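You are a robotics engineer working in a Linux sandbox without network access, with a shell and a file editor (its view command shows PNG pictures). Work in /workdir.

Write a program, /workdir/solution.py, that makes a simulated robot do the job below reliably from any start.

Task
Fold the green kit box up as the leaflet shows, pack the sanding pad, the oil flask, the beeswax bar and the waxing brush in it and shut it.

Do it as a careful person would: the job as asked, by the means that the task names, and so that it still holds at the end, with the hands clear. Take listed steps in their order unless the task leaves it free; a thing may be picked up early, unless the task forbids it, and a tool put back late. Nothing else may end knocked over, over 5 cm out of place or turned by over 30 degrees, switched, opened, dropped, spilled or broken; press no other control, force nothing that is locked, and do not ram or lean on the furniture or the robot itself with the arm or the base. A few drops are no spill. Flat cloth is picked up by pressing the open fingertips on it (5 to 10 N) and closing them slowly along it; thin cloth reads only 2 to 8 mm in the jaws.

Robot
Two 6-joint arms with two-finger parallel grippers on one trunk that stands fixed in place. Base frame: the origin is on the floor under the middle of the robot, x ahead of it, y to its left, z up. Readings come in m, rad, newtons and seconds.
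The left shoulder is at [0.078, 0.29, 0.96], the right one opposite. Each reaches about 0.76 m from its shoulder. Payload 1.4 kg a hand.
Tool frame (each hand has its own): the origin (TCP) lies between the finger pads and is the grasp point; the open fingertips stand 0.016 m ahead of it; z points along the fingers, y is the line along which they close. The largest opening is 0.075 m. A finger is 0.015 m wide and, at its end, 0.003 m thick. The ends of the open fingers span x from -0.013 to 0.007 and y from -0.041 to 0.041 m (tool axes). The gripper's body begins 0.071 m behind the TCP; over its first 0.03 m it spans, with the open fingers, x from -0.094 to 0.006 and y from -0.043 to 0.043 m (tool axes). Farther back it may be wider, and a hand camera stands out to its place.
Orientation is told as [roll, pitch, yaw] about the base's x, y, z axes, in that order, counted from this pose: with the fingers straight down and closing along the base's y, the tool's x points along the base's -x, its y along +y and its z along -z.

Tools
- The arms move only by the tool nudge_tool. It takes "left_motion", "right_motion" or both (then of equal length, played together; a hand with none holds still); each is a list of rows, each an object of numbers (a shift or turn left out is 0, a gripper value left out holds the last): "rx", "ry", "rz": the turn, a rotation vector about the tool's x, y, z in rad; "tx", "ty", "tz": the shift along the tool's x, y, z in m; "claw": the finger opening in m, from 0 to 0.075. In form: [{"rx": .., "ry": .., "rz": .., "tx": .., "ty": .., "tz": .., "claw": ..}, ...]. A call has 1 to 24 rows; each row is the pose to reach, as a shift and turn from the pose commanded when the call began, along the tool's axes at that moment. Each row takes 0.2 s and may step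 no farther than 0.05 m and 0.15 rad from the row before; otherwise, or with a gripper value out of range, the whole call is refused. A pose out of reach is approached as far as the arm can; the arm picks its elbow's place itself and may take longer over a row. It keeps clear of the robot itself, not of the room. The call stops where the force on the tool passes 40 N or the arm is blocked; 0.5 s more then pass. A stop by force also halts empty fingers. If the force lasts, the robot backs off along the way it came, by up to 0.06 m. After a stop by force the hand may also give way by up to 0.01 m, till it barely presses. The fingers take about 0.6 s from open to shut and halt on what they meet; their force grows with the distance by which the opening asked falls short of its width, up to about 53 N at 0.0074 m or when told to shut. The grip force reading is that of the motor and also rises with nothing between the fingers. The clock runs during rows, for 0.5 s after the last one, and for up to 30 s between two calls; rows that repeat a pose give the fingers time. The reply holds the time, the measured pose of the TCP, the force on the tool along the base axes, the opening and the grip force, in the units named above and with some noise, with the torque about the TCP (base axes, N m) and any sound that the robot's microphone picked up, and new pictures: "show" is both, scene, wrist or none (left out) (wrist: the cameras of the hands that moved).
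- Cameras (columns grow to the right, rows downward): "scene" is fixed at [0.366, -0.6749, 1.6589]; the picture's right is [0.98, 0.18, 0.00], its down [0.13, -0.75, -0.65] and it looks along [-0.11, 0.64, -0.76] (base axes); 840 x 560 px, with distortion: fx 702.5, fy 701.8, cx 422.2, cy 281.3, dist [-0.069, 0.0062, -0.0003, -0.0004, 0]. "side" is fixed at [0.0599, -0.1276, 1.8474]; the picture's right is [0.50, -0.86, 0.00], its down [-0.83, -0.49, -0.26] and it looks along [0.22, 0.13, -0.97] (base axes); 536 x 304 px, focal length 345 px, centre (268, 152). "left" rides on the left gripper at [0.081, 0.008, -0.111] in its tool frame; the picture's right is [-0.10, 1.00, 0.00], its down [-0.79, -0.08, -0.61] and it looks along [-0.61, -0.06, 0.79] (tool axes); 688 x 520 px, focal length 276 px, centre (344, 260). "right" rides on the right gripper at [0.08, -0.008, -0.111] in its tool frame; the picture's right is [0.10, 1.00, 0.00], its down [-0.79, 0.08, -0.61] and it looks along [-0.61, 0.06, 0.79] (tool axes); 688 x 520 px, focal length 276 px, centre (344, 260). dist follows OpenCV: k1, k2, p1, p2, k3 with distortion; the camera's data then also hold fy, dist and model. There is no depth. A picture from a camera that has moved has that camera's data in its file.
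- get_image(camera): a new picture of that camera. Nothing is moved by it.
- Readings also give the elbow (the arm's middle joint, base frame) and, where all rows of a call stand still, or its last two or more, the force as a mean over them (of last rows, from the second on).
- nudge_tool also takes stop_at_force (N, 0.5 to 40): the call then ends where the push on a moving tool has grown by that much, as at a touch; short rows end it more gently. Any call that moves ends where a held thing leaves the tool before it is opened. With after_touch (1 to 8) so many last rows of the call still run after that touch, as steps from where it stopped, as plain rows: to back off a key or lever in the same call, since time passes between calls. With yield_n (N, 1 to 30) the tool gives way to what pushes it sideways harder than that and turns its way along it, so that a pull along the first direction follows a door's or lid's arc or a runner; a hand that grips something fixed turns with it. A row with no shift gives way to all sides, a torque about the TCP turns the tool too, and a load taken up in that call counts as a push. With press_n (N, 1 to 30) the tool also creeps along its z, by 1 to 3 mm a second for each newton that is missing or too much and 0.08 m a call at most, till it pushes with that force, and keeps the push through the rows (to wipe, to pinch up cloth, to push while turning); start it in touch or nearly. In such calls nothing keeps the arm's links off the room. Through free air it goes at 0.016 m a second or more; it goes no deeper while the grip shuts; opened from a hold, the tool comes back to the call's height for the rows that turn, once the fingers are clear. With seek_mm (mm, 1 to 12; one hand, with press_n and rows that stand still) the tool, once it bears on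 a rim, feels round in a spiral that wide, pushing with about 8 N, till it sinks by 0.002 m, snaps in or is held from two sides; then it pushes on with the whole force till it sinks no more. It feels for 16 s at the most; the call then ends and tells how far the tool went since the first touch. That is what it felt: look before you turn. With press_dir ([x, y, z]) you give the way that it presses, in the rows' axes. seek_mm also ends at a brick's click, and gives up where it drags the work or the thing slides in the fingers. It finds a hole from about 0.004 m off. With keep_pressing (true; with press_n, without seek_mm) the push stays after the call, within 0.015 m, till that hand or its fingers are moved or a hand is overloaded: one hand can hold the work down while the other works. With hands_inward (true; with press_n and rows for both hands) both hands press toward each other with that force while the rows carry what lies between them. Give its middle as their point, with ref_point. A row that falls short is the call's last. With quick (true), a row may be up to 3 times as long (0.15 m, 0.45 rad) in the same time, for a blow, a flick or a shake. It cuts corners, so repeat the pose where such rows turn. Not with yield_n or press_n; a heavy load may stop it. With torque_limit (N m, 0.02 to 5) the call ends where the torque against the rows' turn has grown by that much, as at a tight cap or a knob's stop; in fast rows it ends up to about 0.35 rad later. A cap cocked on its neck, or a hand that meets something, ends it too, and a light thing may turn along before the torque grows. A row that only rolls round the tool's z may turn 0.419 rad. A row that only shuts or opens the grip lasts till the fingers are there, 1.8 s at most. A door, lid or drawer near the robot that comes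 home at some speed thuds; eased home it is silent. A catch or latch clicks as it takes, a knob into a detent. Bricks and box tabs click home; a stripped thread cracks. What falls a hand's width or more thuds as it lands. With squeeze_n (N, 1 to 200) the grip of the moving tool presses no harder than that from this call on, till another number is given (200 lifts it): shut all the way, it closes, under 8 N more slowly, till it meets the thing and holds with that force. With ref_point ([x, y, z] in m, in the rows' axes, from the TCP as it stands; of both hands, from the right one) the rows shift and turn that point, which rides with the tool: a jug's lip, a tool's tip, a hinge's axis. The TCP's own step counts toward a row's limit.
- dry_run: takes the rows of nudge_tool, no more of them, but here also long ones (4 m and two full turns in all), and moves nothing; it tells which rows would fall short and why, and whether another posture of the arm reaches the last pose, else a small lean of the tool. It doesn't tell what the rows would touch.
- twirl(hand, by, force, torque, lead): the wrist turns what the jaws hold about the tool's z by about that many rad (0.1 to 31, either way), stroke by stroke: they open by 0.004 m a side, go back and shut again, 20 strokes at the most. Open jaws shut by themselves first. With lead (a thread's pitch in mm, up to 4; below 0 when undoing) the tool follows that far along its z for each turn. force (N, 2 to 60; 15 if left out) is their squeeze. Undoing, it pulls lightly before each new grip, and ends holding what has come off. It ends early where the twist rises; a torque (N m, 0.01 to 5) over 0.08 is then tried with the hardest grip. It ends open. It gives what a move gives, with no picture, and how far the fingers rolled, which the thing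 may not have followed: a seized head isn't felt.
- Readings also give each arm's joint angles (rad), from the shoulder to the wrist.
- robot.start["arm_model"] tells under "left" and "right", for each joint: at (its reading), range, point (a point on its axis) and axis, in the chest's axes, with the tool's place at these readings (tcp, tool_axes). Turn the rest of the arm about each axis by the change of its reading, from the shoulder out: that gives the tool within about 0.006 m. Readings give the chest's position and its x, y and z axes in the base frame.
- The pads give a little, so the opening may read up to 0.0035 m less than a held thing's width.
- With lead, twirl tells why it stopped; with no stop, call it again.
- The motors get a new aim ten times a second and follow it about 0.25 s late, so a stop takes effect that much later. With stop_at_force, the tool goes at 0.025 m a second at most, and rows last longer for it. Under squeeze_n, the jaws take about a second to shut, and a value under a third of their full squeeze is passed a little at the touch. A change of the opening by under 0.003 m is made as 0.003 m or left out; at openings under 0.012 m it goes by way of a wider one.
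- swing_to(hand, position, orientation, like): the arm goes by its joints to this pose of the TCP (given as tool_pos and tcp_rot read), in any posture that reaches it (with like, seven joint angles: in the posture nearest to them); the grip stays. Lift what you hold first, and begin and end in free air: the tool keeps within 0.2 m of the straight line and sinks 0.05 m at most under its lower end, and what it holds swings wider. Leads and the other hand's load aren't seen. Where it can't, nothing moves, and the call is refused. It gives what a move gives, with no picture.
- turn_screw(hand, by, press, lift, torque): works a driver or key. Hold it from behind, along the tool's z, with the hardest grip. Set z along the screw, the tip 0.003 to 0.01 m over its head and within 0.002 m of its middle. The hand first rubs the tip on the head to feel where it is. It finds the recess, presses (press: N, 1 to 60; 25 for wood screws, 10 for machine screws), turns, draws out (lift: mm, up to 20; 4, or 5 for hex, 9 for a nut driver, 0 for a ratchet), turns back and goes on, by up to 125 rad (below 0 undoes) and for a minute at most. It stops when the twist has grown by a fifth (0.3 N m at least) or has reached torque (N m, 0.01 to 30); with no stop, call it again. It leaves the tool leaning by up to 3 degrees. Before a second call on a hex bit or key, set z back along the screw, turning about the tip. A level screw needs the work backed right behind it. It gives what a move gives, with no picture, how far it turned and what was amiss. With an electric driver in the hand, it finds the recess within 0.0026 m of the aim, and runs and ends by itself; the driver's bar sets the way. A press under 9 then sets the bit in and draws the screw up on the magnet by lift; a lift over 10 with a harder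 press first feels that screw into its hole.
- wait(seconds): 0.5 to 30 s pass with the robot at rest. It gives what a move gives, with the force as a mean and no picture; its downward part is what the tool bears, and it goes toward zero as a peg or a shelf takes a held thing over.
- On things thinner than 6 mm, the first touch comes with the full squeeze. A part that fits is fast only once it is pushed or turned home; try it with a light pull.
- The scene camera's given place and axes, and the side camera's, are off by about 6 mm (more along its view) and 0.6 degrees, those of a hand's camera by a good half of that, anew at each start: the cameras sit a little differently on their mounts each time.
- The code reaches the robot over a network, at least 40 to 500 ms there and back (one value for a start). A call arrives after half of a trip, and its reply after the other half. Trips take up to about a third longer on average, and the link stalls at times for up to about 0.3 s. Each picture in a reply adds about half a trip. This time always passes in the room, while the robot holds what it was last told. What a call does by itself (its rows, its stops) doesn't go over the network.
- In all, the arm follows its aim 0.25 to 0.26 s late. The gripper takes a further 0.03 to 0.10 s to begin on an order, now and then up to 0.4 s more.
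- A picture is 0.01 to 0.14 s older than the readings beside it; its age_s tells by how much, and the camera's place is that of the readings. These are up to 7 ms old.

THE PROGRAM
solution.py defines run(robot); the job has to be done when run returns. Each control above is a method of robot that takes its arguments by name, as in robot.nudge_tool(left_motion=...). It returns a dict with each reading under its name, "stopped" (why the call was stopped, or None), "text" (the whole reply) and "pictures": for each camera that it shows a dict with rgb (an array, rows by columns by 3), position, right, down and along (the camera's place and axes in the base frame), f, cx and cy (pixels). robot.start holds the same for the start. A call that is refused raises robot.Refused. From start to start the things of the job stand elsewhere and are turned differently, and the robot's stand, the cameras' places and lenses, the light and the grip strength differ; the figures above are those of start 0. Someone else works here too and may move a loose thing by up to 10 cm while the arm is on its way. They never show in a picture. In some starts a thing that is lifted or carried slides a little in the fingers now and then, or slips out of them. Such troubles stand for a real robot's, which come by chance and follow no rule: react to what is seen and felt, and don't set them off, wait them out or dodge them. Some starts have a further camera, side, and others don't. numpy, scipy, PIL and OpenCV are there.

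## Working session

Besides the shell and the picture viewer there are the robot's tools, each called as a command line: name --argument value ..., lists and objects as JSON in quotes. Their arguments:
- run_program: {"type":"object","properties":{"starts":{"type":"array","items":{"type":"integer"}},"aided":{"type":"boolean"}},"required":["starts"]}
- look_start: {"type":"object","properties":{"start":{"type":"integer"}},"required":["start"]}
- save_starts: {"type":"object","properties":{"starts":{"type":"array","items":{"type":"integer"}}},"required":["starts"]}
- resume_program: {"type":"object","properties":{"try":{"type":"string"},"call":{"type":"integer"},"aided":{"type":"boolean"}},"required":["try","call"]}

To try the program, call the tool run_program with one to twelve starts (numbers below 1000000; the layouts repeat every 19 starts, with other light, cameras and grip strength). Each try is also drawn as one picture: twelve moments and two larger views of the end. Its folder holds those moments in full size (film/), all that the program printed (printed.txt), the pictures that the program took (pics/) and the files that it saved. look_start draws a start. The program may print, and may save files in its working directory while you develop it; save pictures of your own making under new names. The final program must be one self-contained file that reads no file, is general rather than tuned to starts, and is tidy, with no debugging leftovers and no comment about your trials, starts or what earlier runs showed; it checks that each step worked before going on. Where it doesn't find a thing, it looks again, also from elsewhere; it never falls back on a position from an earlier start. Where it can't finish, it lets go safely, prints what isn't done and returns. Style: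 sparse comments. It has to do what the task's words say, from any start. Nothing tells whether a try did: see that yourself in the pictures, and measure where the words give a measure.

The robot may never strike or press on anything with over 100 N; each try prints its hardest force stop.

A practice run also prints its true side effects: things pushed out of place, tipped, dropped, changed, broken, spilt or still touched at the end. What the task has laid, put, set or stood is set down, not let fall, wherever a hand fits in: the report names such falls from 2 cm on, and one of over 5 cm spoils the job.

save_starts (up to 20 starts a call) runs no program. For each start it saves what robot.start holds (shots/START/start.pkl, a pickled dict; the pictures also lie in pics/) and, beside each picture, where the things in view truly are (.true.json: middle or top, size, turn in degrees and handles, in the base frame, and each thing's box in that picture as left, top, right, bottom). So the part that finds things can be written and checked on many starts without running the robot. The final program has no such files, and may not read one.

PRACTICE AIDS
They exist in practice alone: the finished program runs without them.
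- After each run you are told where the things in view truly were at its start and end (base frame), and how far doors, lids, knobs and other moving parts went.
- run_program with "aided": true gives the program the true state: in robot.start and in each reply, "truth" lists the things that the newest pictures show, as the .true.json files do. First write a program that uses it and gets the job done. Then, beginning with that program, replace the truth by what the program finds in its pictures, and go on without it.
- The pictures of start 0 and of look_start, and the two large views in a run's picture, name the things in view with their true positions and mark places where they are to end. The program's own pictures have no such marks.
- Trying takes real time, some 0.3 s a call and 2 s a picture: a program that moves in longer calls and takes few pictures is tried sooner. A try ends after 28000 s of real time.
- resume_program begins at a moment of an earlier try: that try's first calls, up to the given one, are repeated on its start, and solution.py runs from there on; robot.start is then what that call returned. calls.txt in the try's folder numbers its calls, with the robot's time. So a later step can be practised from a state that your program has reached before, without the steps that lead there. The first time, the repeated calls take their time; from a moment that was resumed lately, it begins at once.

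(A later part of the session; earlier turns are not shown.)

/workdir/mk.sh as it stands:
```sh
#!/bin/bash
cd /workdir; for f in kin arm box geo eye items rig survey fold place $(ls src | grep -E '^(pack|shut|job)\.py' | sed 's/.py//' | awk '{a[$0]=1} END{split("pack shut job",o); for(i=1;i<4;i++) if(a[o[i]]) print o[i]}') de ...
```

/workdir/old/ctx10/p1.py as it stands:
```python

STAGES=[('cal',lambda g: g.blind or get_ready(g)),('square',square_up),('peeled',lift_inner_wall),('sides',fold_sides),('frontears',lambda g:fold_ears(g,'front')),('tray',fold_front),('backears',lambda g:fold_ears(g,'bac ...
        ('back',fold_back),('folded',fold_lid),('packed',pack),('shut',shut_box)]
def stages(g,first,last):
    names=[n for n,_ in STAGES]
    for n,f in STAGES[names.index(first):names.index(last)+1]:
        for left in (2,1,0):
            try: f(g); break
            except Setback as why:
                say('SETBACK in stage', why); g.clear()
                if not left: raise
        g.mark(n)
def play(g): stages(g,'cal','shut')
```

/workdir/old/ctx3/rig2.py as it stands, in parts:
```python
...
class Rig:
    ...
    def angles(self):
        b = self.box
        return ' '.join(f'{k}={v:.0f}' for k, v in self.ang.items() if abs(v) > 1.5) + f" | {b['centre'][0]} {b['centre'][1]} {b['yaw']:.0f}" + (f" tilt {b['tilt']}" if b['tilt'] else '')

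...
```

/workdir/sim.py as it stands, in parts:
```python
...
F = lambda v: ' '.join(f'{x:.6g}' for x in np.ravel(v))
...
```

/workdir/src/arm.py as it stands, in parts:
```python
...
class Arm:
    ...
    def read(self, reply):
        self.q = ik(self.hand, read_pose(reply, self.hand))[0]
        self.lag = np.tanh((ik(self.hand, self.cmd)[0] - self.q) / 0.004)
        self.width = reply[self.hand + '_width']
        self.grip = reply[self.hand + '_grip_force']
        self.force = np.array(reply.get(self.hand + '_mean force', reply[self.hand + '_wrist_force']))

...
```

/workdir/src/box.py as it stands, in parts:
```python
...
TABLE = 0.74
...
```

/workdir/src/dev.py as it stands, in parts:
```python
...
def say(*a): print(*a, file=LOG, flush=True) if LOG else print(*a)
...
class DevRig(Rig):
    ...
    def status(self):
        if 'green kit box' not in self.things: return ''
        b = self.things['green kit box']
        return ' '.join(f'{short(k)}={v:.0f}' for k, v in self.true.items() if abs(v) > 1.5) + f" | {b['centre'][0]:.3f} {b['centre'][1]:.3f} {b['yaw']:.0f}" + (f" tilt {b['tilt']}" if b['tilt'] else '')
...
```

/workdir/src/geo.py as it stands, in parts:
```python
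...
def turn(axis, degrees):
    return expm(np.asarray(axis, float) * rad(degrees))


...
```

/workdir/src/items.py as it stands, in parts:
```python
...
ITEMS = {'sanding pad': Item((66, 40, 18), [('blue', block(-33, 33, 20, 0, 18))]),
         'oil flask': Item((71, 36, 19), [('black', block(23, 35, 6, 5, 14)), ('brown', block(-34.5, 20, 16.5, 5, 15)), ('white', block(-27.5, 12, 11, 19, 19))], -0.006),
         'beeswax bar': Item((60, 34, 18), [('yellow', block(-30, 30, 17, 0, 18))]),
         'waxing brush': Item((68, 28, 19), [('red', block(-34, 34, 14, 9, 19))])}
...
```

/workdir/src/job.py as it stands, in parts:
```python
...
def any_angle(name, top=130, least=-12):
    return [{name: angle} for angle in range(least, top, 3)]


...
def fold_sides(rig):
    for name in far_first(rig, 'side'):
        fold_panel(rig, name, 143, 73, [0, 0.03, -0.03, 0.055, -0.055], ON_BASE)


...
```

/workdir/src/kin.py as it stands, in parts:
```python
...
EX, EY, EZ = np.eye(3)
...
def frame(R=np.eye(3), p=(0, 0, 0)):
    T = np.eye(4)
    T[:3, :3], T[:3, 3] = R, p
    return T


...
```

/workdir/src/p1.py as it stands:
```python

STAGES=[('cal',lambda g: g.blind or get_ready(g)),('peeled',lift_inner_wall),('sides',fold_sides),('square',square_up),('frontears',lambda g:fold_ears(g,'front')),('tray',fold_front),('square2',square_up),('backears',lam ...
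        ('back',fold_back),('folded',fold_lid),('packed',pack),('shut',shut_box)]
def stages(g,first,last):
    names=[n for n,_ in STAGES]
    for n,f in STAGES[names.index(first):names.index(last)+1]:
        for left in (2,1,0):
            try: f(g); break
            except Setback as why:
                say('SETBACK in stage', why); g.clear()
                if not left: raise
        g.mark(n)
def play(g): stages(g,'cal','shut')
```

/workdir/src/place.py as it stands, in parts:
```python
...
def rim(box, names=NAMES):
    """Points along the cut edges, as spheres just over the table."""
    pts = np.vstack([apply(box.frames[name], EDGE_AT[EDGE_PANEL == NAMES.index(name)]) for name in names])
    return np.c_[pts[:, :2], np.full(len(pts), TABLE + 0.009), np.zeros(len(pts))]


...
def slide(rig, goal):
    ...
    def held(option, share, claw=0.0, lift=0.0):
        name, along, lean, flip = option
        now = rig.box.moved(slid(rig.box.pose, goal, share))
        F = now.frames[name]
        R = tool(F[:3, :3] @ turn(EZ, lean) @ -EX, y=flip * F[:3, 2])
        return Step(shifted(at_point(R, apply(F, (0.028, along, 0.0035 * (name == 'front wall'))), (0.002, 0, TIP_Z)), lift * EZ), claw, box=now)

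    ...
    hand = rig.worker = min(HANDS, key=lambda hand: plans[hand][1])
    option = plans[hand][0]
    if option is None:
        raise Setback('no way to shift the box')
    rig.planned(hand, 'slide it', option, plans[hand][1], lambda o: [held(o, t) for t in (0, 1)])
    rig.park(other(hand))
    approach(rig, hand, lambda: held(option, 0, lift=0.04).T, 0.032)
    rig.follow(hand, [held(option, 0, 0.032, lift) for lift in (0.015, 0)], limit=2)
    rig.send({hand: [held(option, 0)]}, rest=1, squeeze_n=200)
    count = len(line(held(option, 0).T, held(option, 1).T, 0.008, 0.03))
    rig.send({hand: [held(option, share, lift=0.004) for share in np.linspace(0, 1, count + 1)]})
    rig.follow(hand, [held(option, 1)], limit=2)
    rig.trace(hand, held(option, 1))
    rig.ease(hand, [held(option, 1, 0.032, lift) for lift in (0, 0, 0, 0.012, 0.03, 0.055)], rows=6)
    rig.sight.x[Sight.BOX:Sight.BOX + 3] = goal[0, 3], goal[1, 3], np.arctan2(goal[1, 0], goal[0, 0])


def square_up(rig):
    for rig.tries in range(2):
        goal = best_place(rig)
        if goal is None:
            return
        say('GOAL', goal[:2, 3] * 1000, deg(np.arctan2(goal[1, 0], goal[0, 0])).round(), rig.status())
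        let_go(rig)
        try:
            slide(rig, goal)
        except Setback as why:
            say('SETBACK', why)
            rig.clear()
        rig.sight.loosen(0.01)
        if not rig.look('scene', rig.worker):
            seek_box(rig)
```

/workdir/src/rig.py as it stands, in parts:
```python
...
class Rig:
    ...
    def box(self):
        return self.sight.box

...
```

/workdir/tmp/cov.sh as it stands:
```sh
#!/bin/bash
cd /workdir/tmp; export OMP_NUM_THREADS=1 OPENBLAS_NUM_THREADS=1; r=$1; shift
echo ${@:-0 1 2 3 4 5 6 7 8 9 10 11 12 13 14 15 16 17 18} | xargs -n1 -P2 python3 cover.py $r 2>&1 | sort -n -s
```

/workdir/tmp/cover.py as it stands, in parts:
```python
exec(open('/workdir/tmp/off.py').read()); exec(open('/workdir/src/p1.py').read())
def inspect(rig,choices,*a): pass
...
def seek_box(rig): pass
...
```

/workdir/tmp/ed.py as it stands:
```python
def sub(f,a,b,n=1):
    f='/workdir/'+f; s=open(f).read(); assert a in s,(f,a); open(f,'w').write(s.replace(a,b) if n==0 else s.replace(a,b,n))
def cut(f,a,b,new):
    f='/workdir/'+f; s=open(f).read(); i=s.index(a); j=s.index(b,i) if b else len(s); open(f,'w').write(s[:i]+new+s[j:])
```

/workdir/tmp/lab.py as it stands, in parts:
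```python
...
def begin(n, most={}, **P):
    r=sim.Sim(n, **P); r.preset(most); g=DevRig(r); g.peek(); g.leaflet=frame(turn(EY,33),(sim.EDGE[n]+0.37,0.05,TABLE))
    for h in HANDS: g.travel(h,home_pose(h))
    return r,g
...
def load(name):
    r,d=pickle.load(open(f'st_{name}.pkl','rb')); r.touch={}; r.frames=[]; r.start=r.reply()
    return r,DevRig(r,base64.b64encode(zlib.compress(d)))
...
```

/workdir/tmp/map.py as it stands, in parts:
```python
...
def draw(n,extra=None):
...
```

```bash
cd /workdir; sed -n 60,175p sim.py
```

```text
        fe = FORE * np.array([-np.sin(FORE_BEND), 0, np.cos(FORE_BEND)])
        w += f'''<body pos="{F(BASES[h])}" gravcomp="1">{J(0, "0 0 1")}<geom size=".04" mass=".2" contype="0" conaffinity="0"/>
<body pos="0.02 0 0" gravcomp="1">{J(1, "0 1 0")}<geom name="{h} upper" type="capsule" fromto="0 0 0 0 0 {UPPER}" size=".035" mass="1.4" {c}/>
<body pos="0 0 {UPPER}" gravcomp="1">{J(2, "0 1 0")}<geom name="{h} fore" type="capsule" fromto="0 0 0 {F(fe)}" size=".035" mass="1" {c}/>
<body pos="{F(fe)}" gravcomp="1">{J(3, "0 1 0")}<geom name="{h} wrist" size=".042" mass=".45" {c}/><geom name="{h} motor" type="cylinder" fromto="-0.085 0 {WRIST} -0.035 0 {WRIST}" size=".032" mass=".3" {c}/>
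<body pos="0 0 {WRIST}" gravcomp="1">{J(4, "1 0 0")}<geom size=".03" mass=".3" contype="0" conaffinity="0"/>
<body gravcomp="1">{J(5, "0 0 1")}<geom name="{h} tube" type="cylinder" fromto="0 0 -0.03 0 0 0.066" size=".029" mass=".4" {c}/>
<body name="{h}" pos="{F(TOOL_OFFSET)}" gravcomp="1"><geom name="{h} body" type="box" pos="-0.044 0 -0.086" size=".05 .043 .015" mass=".2" {c}/>
<geom name="{h} stalk" type="box" pos="0.03 0 -0.123" size=".045 .006 .006" mass=".01" {c}/><geom name="{h} camera" type="box" pos="0.087 0 -0.12" euler="0 -38 0" size=".013 .021 .012" mass=".03" {c}/>{fing}</body></body></body></body></body></body></body>'''
        act += ''.join(f'<position joint="{h}{j}" kp="{K[j]}"/>' for j in range(6)) + f'<motor joint="{h}f1"/>'
        eq += f'<joint joint1="{h}f1" joint2="{h}f-1" solref="0.004 1" solimp="0.99 0.999 0.001"/>'
    xe = EDGE[n]; ex = ''.join(f'<exclude body1="base" body2="{k}"/>' for k in PAN if 'ear' in k)
    xml = f'''<mujoco><option timestep="0.002" integrator="implicitfast" cone="elliptic" impratio="20" noslip_iterations="{P["noslip"]}"><flag multiccd="enable"/></option>
<default><geom solref="0.005 1" solimp="0.97 0.995 0.001"/></default><asset>{"".join(meshes)}</asset>
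<worldbody><geom name="table" type="box" pos="{xe + .3} 0.2 0.72" size=".3 .7 .02" friction="{P["table"]}" contype="1" conaffinity="7"/>
<geom name="leaflet" type="box" pos="{xe + .37 + .085} 0.05 0.87" euler="0 33 0" size=".002 .21 .155" contype="1" conaffinity="7"/>{w}</worldbody><actuator>{act}</actuator><equality>{eq}</equality><contact>{ex}</contact></mujoco>'''
    return mujoco.MjModel.from_xml_string(xml)

class Sim:
    class Refused(Exception): pass
    def __init__(s, n, **P):
        s.P = P = dict(dict(card=0.5, table=0.55, finger=0.8, My=1.3, k=6, top=178, noslip=2, ratio=0.56, seed=0, spread=0.25, strength={}), **P)
        s.m = m = build(n, P); s.d = d = mujoco.MjData(m)
        st = pickle.load(open(f'/workdir/shots/{n}/start.pkl', 'rb'))
        s.iq = {h: [m.joint(f'{h}{j}').qposadr[0] for j in range(6)] for h in HANDS}
        s.ig = {h: [m.joint(f'{h}f{j}').qposadr[0] for j in (1, -1)] for h in HANDS}
        s.names = list(PAN)[1:]; s.ih = np.array([m.joint(k).qposadr[0] for k in s.names])
        s.jh = [m.joint(k).id for k in s.names]; s.most = np.zeros(len(s.jh)); s.My = np.array([PAN[k][4] for k in s.names]) / 1000 * P['My']
        s.My *= np.random.default_rng(P['seed']).uniform(1 - P['spread'], 1 + P['spread'], len(s.My))
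        for k, v in P['strength'].items(): s.My[s.names.index(k)] = PAN[k][4] / 1000 * P['My'] * v
        m.dof_frictionloss[m.jnt_dofadr[s.jh]] = 0.11 * s.My; s.My *= 0.89
        m.dof_solimp[m.jnt_dofadr[s.jh], :2] = 0.9999; m.dof_solref[m.jnt_dofadr[s.jh]] = 0.004, 1
        for k in ('wall top', 'inner wall'): m.jnt_range[m.joint(k).id, 1] = rad(120)
        s.cmd, s.aim, s.now, s.claw, s.squeeze, s.grip = {}, {}, {}, {}, {}, {}
        for h in HANDS:
            s.cmd[h] = read_pose(st, h); s.aim[h] = ik(h, s.cmd[h])[0]; s.now[h] = s.aim[h].copy(); d.qpos[s.iq[h]] = s.aim[h]; d.qpos[s.ig[h]] = 0.0375; s.claw[h] = 0.075; s.squeeze[h] = 53
        s.touch = {}; s.frames = []; s.film = 0; s.latched = False; s.calls = 0
        s.run(0.1); s.start = dict(s.reply(), pictures=st['pictures'])
    def preset(s, most):
        for k, v in most.items():
            i = s.names.index(k); s.most[i] = rad(v); s.m.qpos_spring[s.ih[i]] = kept(rad(v)); s.d.qpos[s.ih[i]] = 0.89 * kept(rad(v)) + 0.11 * rad(v)
        s.run(0.5); s.start = dict(s.reply(), pictures=s.start['pictures'])
    def __getstate__(s): return s.__dict__
    def run(s, T):
        m, d = s.m, s.d
        for _ in range(int(round(T / 0.01))):
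            for i, h in enumerate(HANDS):
                s.now[h] += (s.aim[h] - s.now[h]) * 0.1; d.ctrl[7 * i:7 * i + 6] = s.now[h]
                s.grip[h] = np.clip((s.claw[h] - 2 * d.qpos[s.ig[h][0]] - (0.008 if s.claw[h] == 0 else 0)) * 7200, -s.squeeze[h], 30); d.ctrl[7 * i + 6] = 2 * s.grip[h]
            mujoco.mj_step(m, d, 5)
            th = d.qpos[s.ih]; r = m.qpos_spring[s.ih]
            s.most = np.maximum(s.most, th); m.jnt_stiffness[s.jh] = s.My / np.maximum(rad(12), s.most - kept(s.most))
            m.qpos_spring[s.ih] = r + 0.05 * (np.clip(r, np.minimum(kept(th), th - rad(12)), th + rad(18) + 0.4 * np.maximum(-th - rad(15), 0)) - r)
            if not s.latched:
                k = s.names.index('inner wall'); b = inv(s.pose('base')) @ s.pose('inner wall')
                p = apply(b, [0, 0.187, 0])
                if p[1] > 0.0655 and p[2] < 0.004 and th[k] > 1.2:
                    s.latched = True; s.clicked = True
                    for n in ('front wall', 'wall top', 'inner wall'): m.jnt_range[m.joint(n).id] = rad([88.5, 91.5])
            if int(round(d.time * 100)) % 10 == 0:
                for c in d.contact:
                    a, b = m.geom(c.geom1).name, m.geom(c.geom2).name
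                    for x, y in ((a, b), (b, a)):
                        if x.split()[0] in HANDS and x not in PAN: s.touch[x.replace('finger-1', 'finger').replace('finger1', 'finger'), y] = d.time
            if s.film and int(round(d.time * 100)) % s.film == 0: s.frames.append(s.shot())
    def pose(s, name): b = s.d.body(name); return frame(b.xmat.reshape(3, 3), b.xpos)
    def reply(s):
        r = dict(time=round(s.d.time, 2), stopped=None, text='sound: click' if getattr(s, 'clicked', 0) else '', pictures={}); s.clicked = False
        for h in HANDS:
            q = s.d.qpos[s.iq[h]]; T = fk(h, q); W = np.linalg.solve(jacobian(h, q).T, -K * (s.now[h] - q))
            r.update({h + '_tool_pos': T[:3, 3], h + '_tcp_rot': Rot.from_matrix(T[:3, :3] @ DOWN.T).as_euler('xyz'), h + '_wrist_force': W[:3], h + '_torque': W[3:],
                      h + '_width': 2 * s.d.qpos[s.ig[h][0]], h + '_grip_force': round(max(0, -s.grip[h]), 1), h + '_joint angles': [0] * 7})
        B = s.pose('base')
        r['truth'] = [dict(name='green kit box', centre=B[:3, 3].round(4).tolist(), yaw=deg(np.arctan2(B[1, 0], B[0, 0])) + 180, tilt=round(deg(np.arccos(min(1, B[2, 2])))))]
        r['truth'] += [dict(name='green kit box ' + k, now=deg(a)) for k, a in zip(s.names, s.d.qpos[s.ih])]
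        for k in ITEMS: T = s.pose(k); r['truth'].append(dict(name=k, centre=T[:3, 3].round(4).tolist(), yaw=deg(np.arctan2(T[1, 0], T[0, 0]))))
        return r
    def nudge_tool(s, left_motion=None, right_motion=None, squeeze_n=None, **kw):
        rows = {h: v for h, v in zip(HANDS, (left_motion, right_motion)) if v}; base = dict(s.cmd); s.calls += 1
        for h in rows:
            if squeeze_n: s.squeeze[h] = min(squeeze_n, 53)
        for i in range(len(next(iter(rows.values())))):
            prev = dict(s.aim); new = {}
            for h, v in rows.items():
                r = v[i]; s.cmd[h] = base[h] @ frame(expm([r.get('r' + c, 0) for c in 'xyz']), [r.get('t' + c, 0) for c in 'xyz'])
                new[h] = ik(h, s.cmd[h])[0]; s.claw[h] = r.get('claw', s.claw[h])
            for t in (.25, .5, .75, 1):
                for h in new: s.aim[h] = prev[h] + (new[h] - prev[h]) * t
                s.run(0.05)
        s.run(0.5); r = s.reply(); s.run(0.2)
        for h in rows:
            if np.linalg.norm(r[h + '_wrist_force']) > 38: print('!! FORCE', h, r[h + '_wrist_force'])
        return r
    def wait(s, seconds): s.run(seconds); return s.reply()
    def get_image(s, camera): s.frames.append(s.shot()); return dict(s.reply(), pictures={camera: {}})
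    def shot(s):
        m, d = s.m, s.d
        return dict(t=d.time, pos=d.geom_xpos.copy(), mat=d.geom_xmat.copy(), B=s.pose('base'))
    def solids(s):
        from scipy.spatial import ConvexHull
        m = s.m; out = []
            n = m.geom(g).name; t = m.geom_type[g]; z = m.geom_size[g]
            if n in ('', 'table', 'leaflet'): continue
            if t == 6: v = np.array([(x, y, w) for x in (-1, 1) for y in (-1, 1) for w in (-1, 1)]) * z
            elif t == 7: i = m.geom_dataid[g]; v = m.mesh_vert[m.mesh_vertadr[i]:][:m.mesh_vertnum[i]]
            else: v = np.array([(z[0] * np.cos(a), z[0] * np.sin(a), w * (z[1] if t != 2 else z[0])) for a in np.arange(8) * np.pi / 4 for w in (-1, 1)])
            H = ConvexHull(v)
            col = (60, 170, 80) if n in PAN else (200, 120, 60) if n in ITEMS else (120, 120, 230) if n.startswith('left') else (230, 150, 120)
            out.append((g, v, H.simplices, H.equations[:, :3], np.array(col)))
        return out
    def draw(s, frames, views=((-60, 30),), size=300, span=0.42, centre=(0, -0.03, 0.06), cols=6, out='/workdir/tmp/a.png'):
        S = s.solids(); tiles = []
        for az, el in views:
          for f in frames:
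            e = np.array([np.cos(rad(el)) * np.cos(rad(az)), np.cos(rad(el)) * np.sin(rad(az)), np.sin(rad(el))]); r = unit(np.cross(EZ, e)) if el < 89.9 else -EY
```

```bash
cd /workdir; cat > tmp/t1.py <<'E'
exec(open('/workdir/tmp/lab.py').read())
import glob,json
def truth(n): return {x['name']:x for f in glob.glob(f'/workdir/shots/{n}/pics/*.true.json') for x in json.load(open(f))['things']}
n=7; r,g=begin(n,{'left side':150,'right side':150,'wall top':20,'inner wall':25}); t_=truth(n)
g.items={k:frame(turn(EZ,t_[k]['yaw']),(*t_[k]['centre'][:2],TABLE)) for k in ITEMS}; ys=np.r_[rim(g.box)[:,1],[F[1,3] for F in g.items.values()]]; g.span=ys.min(),ys.max()
r.touch={}; r.film=40
old=g.send
def send(*a,**k): old(*a,**k); say('  .',g.calls,g.status())
g.send=send
square_up(g); print(r.touch); r.draw(r.frames[-24::2],views=((-90,15),),size=260)
E
export OMP_NUM_THREADS=1 OPENBLAS_NUM_THREADS=1; python3 tmp/t1.py | cut -c1-600
```

```text
GOAL [340. 194.] -13.0 wt=4 iw=6 ls=74 rs=75 | 0.386 0.179 151
l slide it ('left side', 0.035, -28, -1) cost 2.9 reach 0.1 {'box': -7}
  . 3 wt=4 iw=6 ls=74 rs=75 | 0.386 0.179 151
  . 5 wt=4 iw=6 ls=74 rs=75 | 0.386 0.179 151
   5 l  err [ 0.2 -2.1 -0.7] load [-0.1  0.6 -0.6] w 32/-1 g 0 wt=4 iw=6 ls=74 rs=75 | 0.386 0.179 151
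  . 6 wt=4 iw=6 ls=74 rs=75 | 0.386 0.179 151
   6 l  err [-1.4 -0.4 -2.4] load [-0.1  0.5 -0.4] w 32/32 g 0 wt=4 iw=6 ls=74 rs=75 | 0.386 0.179 151
  . 7 wt=4 iw=6 ls=74 rs=75 | 0.386 0.179 151
   7 l  err [0.5 0.3 1. ] load [-0.1  0.4 -0.5] w 32/32 g 0 wt=4 iw=6 ls=74 rs=75 | 0.386 0.179 151
  . 8 wt=4 iw=6 ls=74 rs=75 | 0.386 0.179 151
  . 9 wt=4 iw=6 ls=73 rs=75 | 0.341 0.195 167 tilt 1
  . 10 wt=4 iw=6 ls=74 rs=75 | 0.341 0.195 167
   10 l  err [-0.   1.7  1. ] load [ 0.1 -0.1  0. ] w 3/0 g 53 wt=4 iw=6 ls=74 rs=75 | 0.341 0.195 167
   10 l  err [-0.   1.7  1. ] load [ 0.1 -0.1  0. ] w 3/0 g 53 wt=4 iw=6 ls=74 rs=75 | 0.341 0.195 167
  . 11 wt=4 iw=6 ls=74 rs=75 | 0.341 0.195 167
{('left finger_16', 'left side'): 17.50000000000118, ('left finger_-13', 'left side'): 17.50000000000118, ('left finger_-36', 'left side'): 17.50000000000118, ('left finger_-55', 'left side'): 17.50000000000118, ('left finger_-36', 'left back ear'): 17.50000000000118, ('left finger_-55', 'left back ear'): 17.50000000000118}
```

```bash
cd /workdir; python3 - <<'E'
import sys; sys.path.insert(0,'tmp')
from ed import *
sub('src/place.py',"    rig.send({hand: [held(option, 0)]}, rest=1, squeeze_n=200)","    rig.send({hand: [held(option, 0, claw) for claw in (0.022, 0.014, 0.007, 0)]}, rest=1, squeeze_n=200)")
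sub('src/place.py','''            seek_box(rig)
''','''            seek_box(rig)
        if rig.box.angles['front wall'] < 65:
            inspect(rig, [any_angle('left side', 100, 50), any_angle('right side', 100, 50)])
''')
sub('src/p1.py',"('square',square_up),","('square',lambda g:(square_up(g),fold_sides(g))),")
E
./mk.sh p1; (tmp/cov.sh peeled-shut > tmp/cov.out 2>&1 &)
```

```text
(no output)
```

run_program --starts '[0,1,2,3,5,7,10,11,15,16,17,18]' --aided true

```text
start 0: the program ran to its end; ended at 505 s after 316 calls; force stops 0; side effects: care box is still touched; picture: runs/044_start0/film.png
truly, at the start (base frame, m): green kit box middle [0.372, 0.185, 0.741], turned 178.0 degrees; sanding pad middle [0.345, -0.188, 0.749], turned 46.0 degrees; green kit box inside top [0.372, 0.183, 0.743], turned 178.0 degrees; oil flask middle [0.447, -0.19, 0.749], turned -93.0 degrees; beeswax bar middle [0.565, -0.154, 0.749], turned -83.0 degrees; waxing brush middle [0.233, -0.119, 0.749], turned 127.0 degrees; green kit box right side middle [0.254, 0.189, 0.741], turned to -0.0 degrees (shut 90.0, open 0.0); green kit box right back ear middle [0.251, 0.089, 0.741], turned to 0.0 degrees (shut 90.0, open 0.0); green kit box back wall middle [0.369, 0.084, 0.741], turned to -0.0 degrees (shut 90.0, open 0.0); green kit box right front ear middle [0.258, 0.289, 0.741], turned to -0.0 degrees (shut 90.0, open 0.0); green kit box front wall middle [0.376, 0.286, 0.741], turned to -0.0 degrees (shut 90.0, open 0.0); green kit box right lid wing middle [0.258, -0.011, 0.741], turned to 0.0 degrees (shut 90.0, open 0.0); green kit box lid middle [0.366, -0.011, 0.741], turned to 0.0 degrees (shut 90.0, open 0.0); green kit box wall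 top middle [0.377, 0.316, 0.741], turned to -0.0 degrees (shut 90.0, open 0.0); green kit box left side middle [0.49, 0.181, 0.741], turned to -0.0 degrees (shut 90.0, open 0.0); green kit box left back ear middle [0.487, 0.081, 0.741], turned to 0.0 degrees (shut 90.0, open 0.0)
truly, at the end (base frame, m): green kit box middle [0.375, 0.186, 0.741], turned 178.0 degrees; sanding pad middle [0.345, -0.188, 0.749], turned 46.0 degrees; green kit box inside top [0.375, 0.184, 0.743], turned 178.0 degrees; oil flask middle [0.447, -0.19, 0.749], turned -93.0 degrees; beeswax bar middle [0.565, -0.154, 0.749], turned -83.0 degrees; waxing brush middle [0.233, -0.119, 0.749], turned 127.0 degrees; green kit box back wall middle [0.371, 0.085, 0.742], turned to 0.2 degrees (shut 90.0, open 0.0); green kit box right side middle [0.258, 0.19, 0.749], turned to 16.2 degrees (shut 90.0, open 0.0); green kit box right front ear middle [0.262, 0.29, 0.749], turned to 0.0 degrees (shut 90.0, open 0.0); green kit box left side middle [0.474, 0.182, 0.767], turned to 73.7 degrees (shut 90.0, open 0.0); green kit box left back ear middle [0.47, 0.082, 0.767], turned to -0.8 degrees (shut 90.0, open 0.0); green kit box right back ear middle [0.254, 0.09, 0.749], turned to 0.0 degrees (shut 90.0, open 0.0); green kit box front wall middle [0.379, 0.286, 0.742], turned to 0.2 degrees (shut 90.0, open 0.0); green kit box lid middle [0.367, -0.01, 0.742], turned to -0.2 degrees (shut 90.0, open 0.0); green kit box wall top middle [0.38, 0.316, 0.742], turned to 3.2 degrees (shut 90.0, open 0.0); green kit box left front ear middle [0.478, 0.282, 0.767], turned to -0.8 degrees (shut 90.0, open 0.0)
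truly, parts that move: green kit box right side turns from 90 (shut) to 0 (open) degrees: -0 at the start, -0 to 39.3 on the way, 16.2 at the end; green kit box right back ear turns from 90 (shut) to 0 (open) degrees: 0 at the start, 0 to 0.1 on the way, 0 at the end; green kit box back wall turns from 90 (shut) to 0 (open) degrees: -0 at the start, -0 to 0.2 on the way, 0.2 at the end; green kit box right front ear turns from 90 (shut) to 0 (open) degrees: -0 at the start, -0 to -0 on the way, 0 at the end; green kit box front wall turns from 90 (shut) to 0 (open) degrees: -0 at the start, -0.1 to 0.6 on the way, 0.2 at the end; green kit box right lid wing turns from 90 (shut) to 0 (open) degrees: 0 at the start, 0 to 0 on the way, -0 at the end; green kit box lid turns from 90 (shut) to 0 (open) degrees: 0 at the start, -0.2 to 0 on the way, -0.2 at the end; green kit box wall top turns from 90 (shut) to 0 (open) degrees: -0 at the start, -0 to 16.3 on the way, 3.2 at the end
TROUBLE could not fold the right side

start 1: the program ran to its end; ended at 736 s after 484 calls; force stops 1, the hardest at 40 N; side effects: none; picture: runs/044_start1/film.png
truly, at the start (base frame, m): green kit box middle [0.389, 0.067, 0.741], turned -161.0 degrees; sanding pad middle [0.278, -0.318, 0.749], turned -23.0 degrees; green kit box inside top [0.389, 0.065, 0.743], turned -161.0 degrees; oil flask middle [0.539, -0.292, 0.749], turned -16.0 degrees; beeswax bar middle [0.702, -0.311, 0.749], turned 175.0 degrees; waxing brush middle [0.277, -0.243, 0.749], turned -13.0 degrees; green kit box right side middle [0.277, 0.029, 0.741], turned to -0.0 degrees (shut 90.0, open 0.0); green kit box right back ear middle [0.309, -0.066, 0.741], turned to 0.0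 degrees (shut 90.0, open 0.0); green kit box right front ear middle [0.245, 0.124, 0.741], turned to -0.0 degrees (shut 90.0, open 0.0); green kit box back wall middle [0.421, -0.029, 0.741], turned to -0.0 degrees (shut 90.0, open 0.0); green kit box right lid wing middle [0.351, -0.156, 0.741], turned to 0.0 degrees (shut 90.0, open 0.0); green kit box front wall middle [0.356, 0.162, 0.741], turned to -0.0 degrees (shut 90.0, open 0.0); green kit box wall top middle [0.347, 0.191, 0.741], turned to -0.0 degrees (shut 90.0, open 0.0); green kit box inner wall middle [0.337, 0.219, 0.741], turned to -0.0 degrees (shut 90.0, open 0.0); green kit box lid flap middle [0.48, -0.205, 0.741], turned to 0.0 degrees (shut 90.0, open 0.0); green kit box lid middle [0.451, -0.119, 0.741], turned to 0.0 degrees (shut 90.0, open 0.0)
truly, at the end (base frame, m): green kit box middle [0.427, 0.06, 0.741], turned -170.0 degrees; sanding pad middle [0.278, -0.318, 0.749], turned -23.0 degrees; green kit box inside top [0.428, 0.058, 0.743], turned -170.0 degrees; oil flask middle [0.539, -0.292, 0.749], turned -16.0 degrees; beeswax bar middle [0.702, -0.311, 0.749], turned 175.0 degrees; waxing brush middle [0.277, -0.243, 0.749], turned -13.0 degrees; green kit box inner wall middle [0.406, 0.176, 0.814], turned to -1.5 degrees (shut 90.0, open 0.0); green kit box wall top middle [0.408, 0.167, 0.786], turned to 23.0 degrees (shut 90.0, open 0.0); green kit box front wall middle [0.411, 0.15, 0.762], turned to 50.2 degrees (shut 90.0, open 0.0); green kit box left front ear middle [0.489, 0.144, 0.778], turned to 88.9 degrees (shut 90.0, open 0.0); green kit box right front ear middle [0.337, 0.116, 0.779], turned to 89.0 degrees (shut 90.0, open 0.0); green kit box left side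 middle [0.528, 0.078, 0.766], turned to 66.3 degrees (shut 90.0, open 0.0); green kit box right side middle [0.324, 0.041, 0.765], turned to 60.0 degrees (shut 90.0, open 0.0); green kit box back wall middle [0.445, -0.039, 0.742], turned to 0.5 degrees (shut 90.0, open 0.0); green kit box left back ear middle [0.546, -0.02, 0.766], turned to -0.8 degrees (shut 90.0, open 0.0); green kit box right back ear middle [0.342, -0.057, 0.764], turned to -0.7 degrees (shut 90.0, open 0.0)
truly, parts that move: green kit box right side turns from 90 (shut) to 0 (open) degrees: -0 at the start, -0 to 138.1 on the way, 60 at the end; green kit box right back ear turns from 90 (shut) to 0 (open) degrees: 0 at the start, -6.5 to 0.1 on the way, -0.7 at the end; green kit box right front ear turns from 90 (shut) to 0 (open) degrees: -0 at the start, -6.5 to 160.8 on the way, 89 at the end; green kit box back wall turns from 90 (shut) to 0 (open) degrees: -0 at the start, -0.6 to 1.3 on the way, 0.5 at the end; green kit box right lid wing turns from 90 (shut) to 0 (open) degrees: 0 at the start, 0 to 0.1 on the way, 0.1 at the end; green kit box front wall turns from 90 (shut) to 0 (open) degrees: -0 at the start, -0.1 to 119 on the way, 50.2 at the end; green kit box wall top turns from 90 (shut) to 0 (open) degrees: -0 at the start, -0 to 57 on the way, 23 at the end; green kit box inner wall turns from 90 (shut) to 0 (open) degrees: -0 at the start, -11.6 to 27.9 on the way, -1.5 at the end
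TROUBLE could not fold the front wall

start 2: the program ran to its end; ended at 915 s after 511 calls; force stops 1, the hardest at 40 N; side effects: none; picture: runs/044_start2/film.png
truly, at the start (base frame, m): green kit box middle [0.373, 0.142, 0.741], turned 163.0 degrees; sanding pad middle [0.223, -0.193, 0.749], turned -21.0 degrees; green kit box inside top [0.372, 0.141, 0.743], turned 163.0 degrees; oil flask middle [0.319, -0.263, 0.749], turned -15.0 degrees; beeswax bar middle [0.652, -0.262, 0.749], turned -147.0 degrees; waxing brush middle [0.446, -0.191, 0.749], turned -17.0 degrees; green kit box right back ear middle [0.231, 0.081, 0.741], turned to 0.0 degrees (shut 90.0, open 0.0); green kit box back wall middle [0.343, 0.046, 0.741], turned to -0.0 degrees (shut 90.0, open 0.0); green kit box right lid wing middle [0.212, -0.017, 0.741], turned to 0.0 degrees (shut 90.0, open 0.0); green kit box lid flap middle [0.288, -0.132, 0.741], turned to 0.0 degrees (shut 90.0, open 0.0); green kit box lid middle [0.315, -0.045, 0.741], turned to 0.0 degrees (shut 90.0, open 0.0); green kit box right side middle [0.26, 0.177, 0.741], turned to -0.0 degrees (shut 90.0, open 0.0); green kit box left lid wing middle [0.417, -0.08, 0.741], turned to 0.0 degrees (shut 90.0, open 0.0); green kit box left back ear middle [0.456, 0.012, 0.741], turned to 0.0 degrees (shut 90.0, open 0.0); green kit box left side middle [0.486, 0.108, 0.741], turned to -0.0 degrees (shut 90.0, open 0.0); green kit box right front ear middle [0.289, 0.272, 0.741], turned to -0.0 degrees (shut 90.0, open 0.0)
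truly, at the end (base frame, m): green kit box middle [0.377, 0.275, 0.779], turned 178.0 degrees; sanding pad middle [0.223, -0.193, 0.749], turned -21.0 degrees; oil flask middle [0.319, -0.263, 0.749], turned -15.0 degrees; beeswax bar middle [0.652, -0.262, 0.749], turned -147.0 degrees; waxing brush middle [0.445, -0.185, 0.749], turned -18.0 degrees; green kit box wall top middle [0.379, 0.309, 0.861], turned to 87.7 degrees (shut 90.0, open 0.0); green kit box left side middle [0.469, 0.258, 0.802], turned to 89.1 degrees (shut 90.0, open 0.0); green kit box left back ear middle [0.437, 0.195, 0.765], turned to 83.7 degrees (shut 90.0, open 0.0); green kit box front wall middle [0.379, 0.325, 0.84], turned to 89.5 degrees (shut 90.0, open 0.0); green kit box right back ear middle [0.312, 0.2, 0.765], turned to 83.9 degrees (shut 90.0, open 0.0); green kit box back wall middle [0.374, 0.184, 0.741], turned to 30.5 degrees (shut 90.0, open 0.0); green kit box right side middle [0.285, 0.265, 0.802], turned to 89.1 degrees (shut 90.0, open 0.0); green kit box lid middle [0.371, 0.089, 0.742], turned to -0.0 degrees (shut 90.0, open 0.0); green kit box left lid wing middle [0.478, 0.082, 0.744], turned to 6.2 degrees (shut 90.0, open 0.0); green kit box right lid wing middle [0.264, 0.09, 0.742], turned to 0.2 degrees (shut 90.0, open 0.0); green kit box lid flap middle [0.368, -0.001, 0.748], turned to 15.9 degrees (shut 90.0, open 0.0)
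truly, parts that move: green kit box right back ear turns from 90 (shut) to 0 (open) degrees: 0 at the start, -4 to 162.7 on the way, 83.9 at the end; green kit box back wall turns from 90 (shut) to 0 (open) degrees: -0 at the start, -1.6 to 84.4 on the way, 30.5 at the end; green kit box right lid wing turns from 90 (shut) to 0 (open) degrees: 0 at the start, 0 to 0.2 on the way, 0.2 at the end; green kit box lid flap turns from 90 (shut) to 0 (open) degrees: 0 at the start, 0 to 40.9 on the way, 15.9 at the end; green kit box lid turns from 90 (shut) to 0 (open) degrees: 0 at the start, -0.3 to 14.1 on the way, -0 at the end; green kit box right side turns from 90 (shut) to 0 (open) degrees: -0 at the start, -0 to 136.6 on the way, 89.1 at the end; green kit box left lid wing turns from 90 (shut) to 0 (open) degrees: 0 at the start, 0 to 22.8 on the way, 6.2 at the end; green kit box left back ear turns from 90 (shut) to 0 (open) degrees: 0 at the start, -4.9 to 159.4 on the way, 83.7 at the end
TROUBLE the box is not to be seen

start 3: the program ran to its end; ended at 708 s after 421 calls; force stops 0; side effects: none; picture: runs/044_start3/film.png
truly, at the start (base frame, m): green kit box middle [0.442, 0.1, 0.741], turned 171.0 degrees; sanding pad middle [0.408, -0.318, 0.749], turned -165.0 degrees; green kit box inside top [0.442, 0.098, 0.743], turned 171.0 degrees; oil flask middle [0.565, -0.262, 0.749], turned -95.0 degrees; beeswax bar middle [0.713, -0.293, 0.749], turned -4.0 degrees; waxing brush middle [0.376, -0.245, 0.749], turned -156.0 degrees; green kit box right side middle [0.325, 0.119, 0.741], turned to -0.0 degrees (shut 90.0, open 0.0); green kit box right back ear middle [0.309, 0.021, 0.741], turned to 0.0 degrees (shut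 90.0, open 0.0); green kit box lid flap middle [0.395, -0.183, 0.741], turned to 0.0 degrees (shut 90.0, open 0.0); green kit box back wall middle [0.426, 0.001, 0.741], turned to -0.0 degrees (shut 90.0, open 0.0); green kit box right front ear middle [0.342, 0.218, 0.741], turned to -0.0 degrees (shut 90.0, open 0.0); green kit box right lid wing middle [0.304, -0.079, 0.741], turned to 0.0 degrees (shut 90.0, open 0.0); green kit box lid middle [0.41, -0.094, 0.741], turned to 0.0 degrees (shut 90.0, open 0.0); green kit box front wall middle [0.459, 0.199, 0.741], turned to -0.0 degrees (shut 90.0, open 0.0); green kit box wall top middle [0.463, 0.229, 0.741], turned to -0.0 degrees (shut 90.0, open 0.0); green kit box left lid wing middle [0.515, -0.114, 0.741], turned to 0.0 degrees (shut 90.0, open 0.0)
truly, at the end (base frame, m): green kit box middle [0.449, 0.231, 0.741], turned 177.0 degrees; sanding pad middle [0.408, -0.318, 0.749], turned -165.0 degrees; green kit box inside top [0.449, 0.23, 0.743], turned 177.0 degrees; oil flask middle [0.565, -0.262, 0.749], turned -95.0 degrees; beeswax bar middle [0.713, -0.293, 0.749], turned -4.0 degrees; waxing brush middle [0.376, -0.245, 0.749], turned -156.0 degrees; green kit box wall top middle [0.453, 0.302, 0.795], turned to 86.9 degrees (shut 90.0, open 0.0); green kit box inner wall middle [0.453, 0.299, 0.769], turned to 92.3 degrees (shut 90.0, open 0.0); green kit box front wall middle [0.453, 0.306, 0.768], turned to 89.5 degrees (shut 90.0, open 0.0); green kit box left side middle [0.541, 0.226, 0.768], turned to 89.0 degrees (shut 90.0, open 0.0); green kit box left back ear middle [0.507, 0.154, 0.769], turned to 84.6 degrees (shut 90.0, open 0.0); green kit box right side middle [0.357, 0.237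, 0.768], turned to 89.0 degrees (shut 90.0, open 0.0); green kit box right back ear middle [0.382, 0.162, 0.769], turned to 84.6 degrees (shut 90.0, open 0.0); green kit box back wall middle [0.443, 0.136, 0.757], turned to 36.0 degrees (shut 90.0, open 0.0); green kit box lid middle [0.439, 0.059, 0.814], turned to 0.2 degrees (shut 90.0, open 0.0); green kit box left lid wing middle [0.545, 0.05, 0.816], turned to 0.2 degrees (shut 90.0, open 0.0)
truly, parts that move: green kit box right side turns from 90 (shut) to 0 (open) degrees: -0 at the start, -0 to 137.1 on the way, 89 at the end; green kit box right back ear turns from 90 (shut) to 0 (open) degrees: 0 at the start, -4.9 to 162.7 on the way, 84.6 at the end; green kit box lid flap turns from 90 (shut) to 0 (open) degrees: 0 at the start, 0 to 41.2 on the way, 17.5 at the end; green kit box back wall turns from 90 (shut) to 0 (open) degrees: -0 at the start, -0.9 to 86.1 on the way, 36 at the end; green kit box right front ear turns from 90 (shut) to 0 (open) degrees: -0 at the start, -4.9 to 162.6 on the way, 89.6 at the end; green kit box right lid wing turns from 90 (shut) to 0 (open) degrees: 0 at the start, 0 to 0.2 on the way, 0.2 at the end; green kit box lid turns from 90 (shut) to 0 (open) degrees: 0 at the start, -0.2 to 13.1 on the way, 0.2 at the end; green kit box front wall turns from 90 (shut) to 0 (open) degrees: -0 at the start, -0.1 to 95.5 on the way, 89.5 at the end
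TROUBLE the box is not to be seen

start 5: the program ran to its end; ended at 1353 s after 762 calls; force stops 0; side effects: none; picture: runs/044_start5/film.png
truly, at the start (base frame, m): green kit box middle [0.353, 0.142, 0.741], turned -154.0 degrees; sanding pad middle [0.322, -0.219, 0.749], turned -75.0 degrees; green kit box inside top [0.353, 0.14, 0.743], turned -154.0 degrees; oil flask middle [0.504, -0.224, 0.749], turned 3.0 degrees; beeswax bar middle [0.629, -0.2, 0.749], turned 66.0 degrees; waxing brush middle [0.276, -0.141, 0.749], turned -10.0 degrees; green kit box back wall middle [0.397, 0.052, 0.741], turned to -0.0 degrees (shut 90.0, open 0.0); green kit box right side middle [0.247, 0.09, 0.741], turned to -0.0 degrees (shut 90.0, open 0.0); green kit box right back ear middle [0.291, 0.0, 0.741], turned to 0.0 degrees (shut 90.0, open 0.0); green kit box right lid wing middle [0.345, -0.084, 0.741], turned to 0.0 degrees (shut 90.0, open 0.0); green kit box front wall middle [0.308, 0.232, 0.741], turned to -0.0 degrees (shut 90.0, open 0.0); green kit box right front ear middle [0.203, 0.18, 0.741], turned to -0.0 degrees (shut 90.0, open 0.0); green kit box lid flap middle [0.479, -0.116, 0.741], turned to 0.0 degrees (shut 90.0, open 0.0); green kit box lid middle [0.439, -0.034, 0.741], turned to -0.0 degrees (shut 90.0, open 0.0); green kit box left side middle [0.459, 0.194, 0.741], turned to 0.0 degrees (shut 90.0, open 0.0); green kit box wall top middle [0.295, 0.259, 0.741], turned to -0.0 degrees (shut 90.0, open 0.0)
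truly, at the end (base frame, m): green kit box middle [0.403, 0.039, 0.741], turned 163.0 degrees; sanding pad middle [0.322, -0.219, 0.749], turned -75.0 degrees; green kit box inside top [0.402, 0.038, 0.743], turned 163.0 degrees; oil flask middle [0.504, -0.224, 0.749], turned 3.0 degrees; beeswax bar middle [0.629, -0.2, 0.749], turned 66.0 degrees; waxing brush middle [0.275, -0.141, 0.749], turned -11.0 degrees; green kit box lid flap middle [0.328, -0.2, 0.85], turned to 43.0 degrees (shut 90.0, open 0.0); duster middle [0.377, 0.521, 0.759], its own corners [[0.352, 0.558, 0.741], [0.337, 0.469, 0.741], [0.408, 0.507, 0.741], [0.473, 0.557, 0.748]], 21% lying open; tray middle [0.58, 0.52, 0.754], turned -90.0 degrees; green kit box left lid wing middle [0.431, -0.154, 0.817], turned to 95.7 degrees (shut 90.0, open 0.0); green kit box wall top middle [0.424, 0.107, 0.795], turned to 87.2 degrees (shut 90.0, open 0.0); green kit box lid middle [0.348, -0.135, 0.798], turned to 0.8 degrees (shut 90.0, open 0.0); green kit box front wall middle [0.425, 0.11, 0.768], turned to 89.5 degrees (shut 90.0, open 0.0); green kit box inner wall middle [0.423, 0.104, 0.769], turned to 92.0 degrees (shut 90.0, open 0.0); green kit box left front ear middle [0.484, 0.088, 0.769], turned to 89.6 degrees (shut 90.0, open 0.0); leaflet middle [0.688, 0.134, 0.873], turned -92.0 degrees
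truly, parts that move: green kit box back wall turns from 90 (shut) to 0 (open) degrees: -0 at the start, -0.9 to 84.2 on the way, 26.8 at the end; green kit box right side turns from 90 (shut) to 0 (open) degrees: -0 at the start, -0 to 136.1 on the way, 89 at the end; green kit box right back ear turns from 90 (shut) to 0 (open) degrees: 0 at the start, -3.1 to 162.8 on the way, 83.3 at the end; green kit box right lid wing turns from 90 (shut) to 0 (open) degrees: 0 at the start, 0 to 163.2 on the way, 85.9 at the end; green kit box front wall turns from 90 (shut) to 0 (open) degrees: -0 at the start, -0.1 to 93 on the way, 89.5 at the end; green kit box right front ear turns from 90 (shut) to 0 (open) degrees: -0 at the start, -3.2 to 160.2 on the way, 89.6 at the end; green kit box lid flap turns from 90 (shut) to 0 (open) degrees: 0 at the start, 0 to 102.7 on the way, 43 at the end; green kit box lid turns from 90 (shut) to 0 (open) degrees: -0 at the start, -0.9 to 16.2 on the way, 0.8 at the end
TROUBLE could not find the waxing brush

start 7: the program ran to its end; ended at 907 s after 499 calls; force stops 1, the hardest at 41 N; side effects: none; picture: runs/044_start7/film.png
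truly, at the start (base frame, m): green kit box middle [0.386, 0.179, 0.741], turned 151.0 degrees; sanding pad middle [0.377, -0.147, 0.749], turned 83.0 degrees; green kit box inside top [0.385, 0.178, 0.743], turned 151.0 degrees; oil flask middle [0.529, -0.164, 0.749], turned -71.0 degrees; beeswax bar middle [0.598, -0.224, 0.749], turned 81.0 degrees; waxing brush middle [0.298, -0.181, 0.749], turned 121.0 degrees; green kit box back wall middle [0.338, 0.091, 0.741], turned to -0.0 degrees (shut 90.0, open 0.0); green kit box right side middle [0.283, 0.236, 0.741], turned to 0.0 degrees (shut 90.0, open 0.0); green kit box front wall middle [0.435, 0.267, 0.741], turned to -0.0 degrees (shut 90.0, open 0.0); green kit box right back ear middle [0.235, 0.149, 0.741], turned to 0.0 degrees (shut 90.0, open 0.0); green kit box left side middle [0.49, 0.122, 0.741], turned to -0.0 degrees (shut 90.0, open 0.0); green kit box wall top middle [0.449, 0.294, 0.741], turned to -0.0 degrees (shut 90.0, open 0.0); green kit box right front ear middle [0.331, 0.324, 0.741], turned to -0.0 degrees (shut 90.0, open 0.0); green kit box left back ear middle [0.441, 0.035, 0.741], turned to 0.0 degrees (shut 90.0, open 0.0); green kit box lid middle [0.291, 0.007, 0.741], turned to -0.0 degrees (shut 90.0, open 0.0); green kit box inner wall middle [0.464, 0.319, 0.741], turned to -0.0 degrees (shut 90.0, open 0.0)
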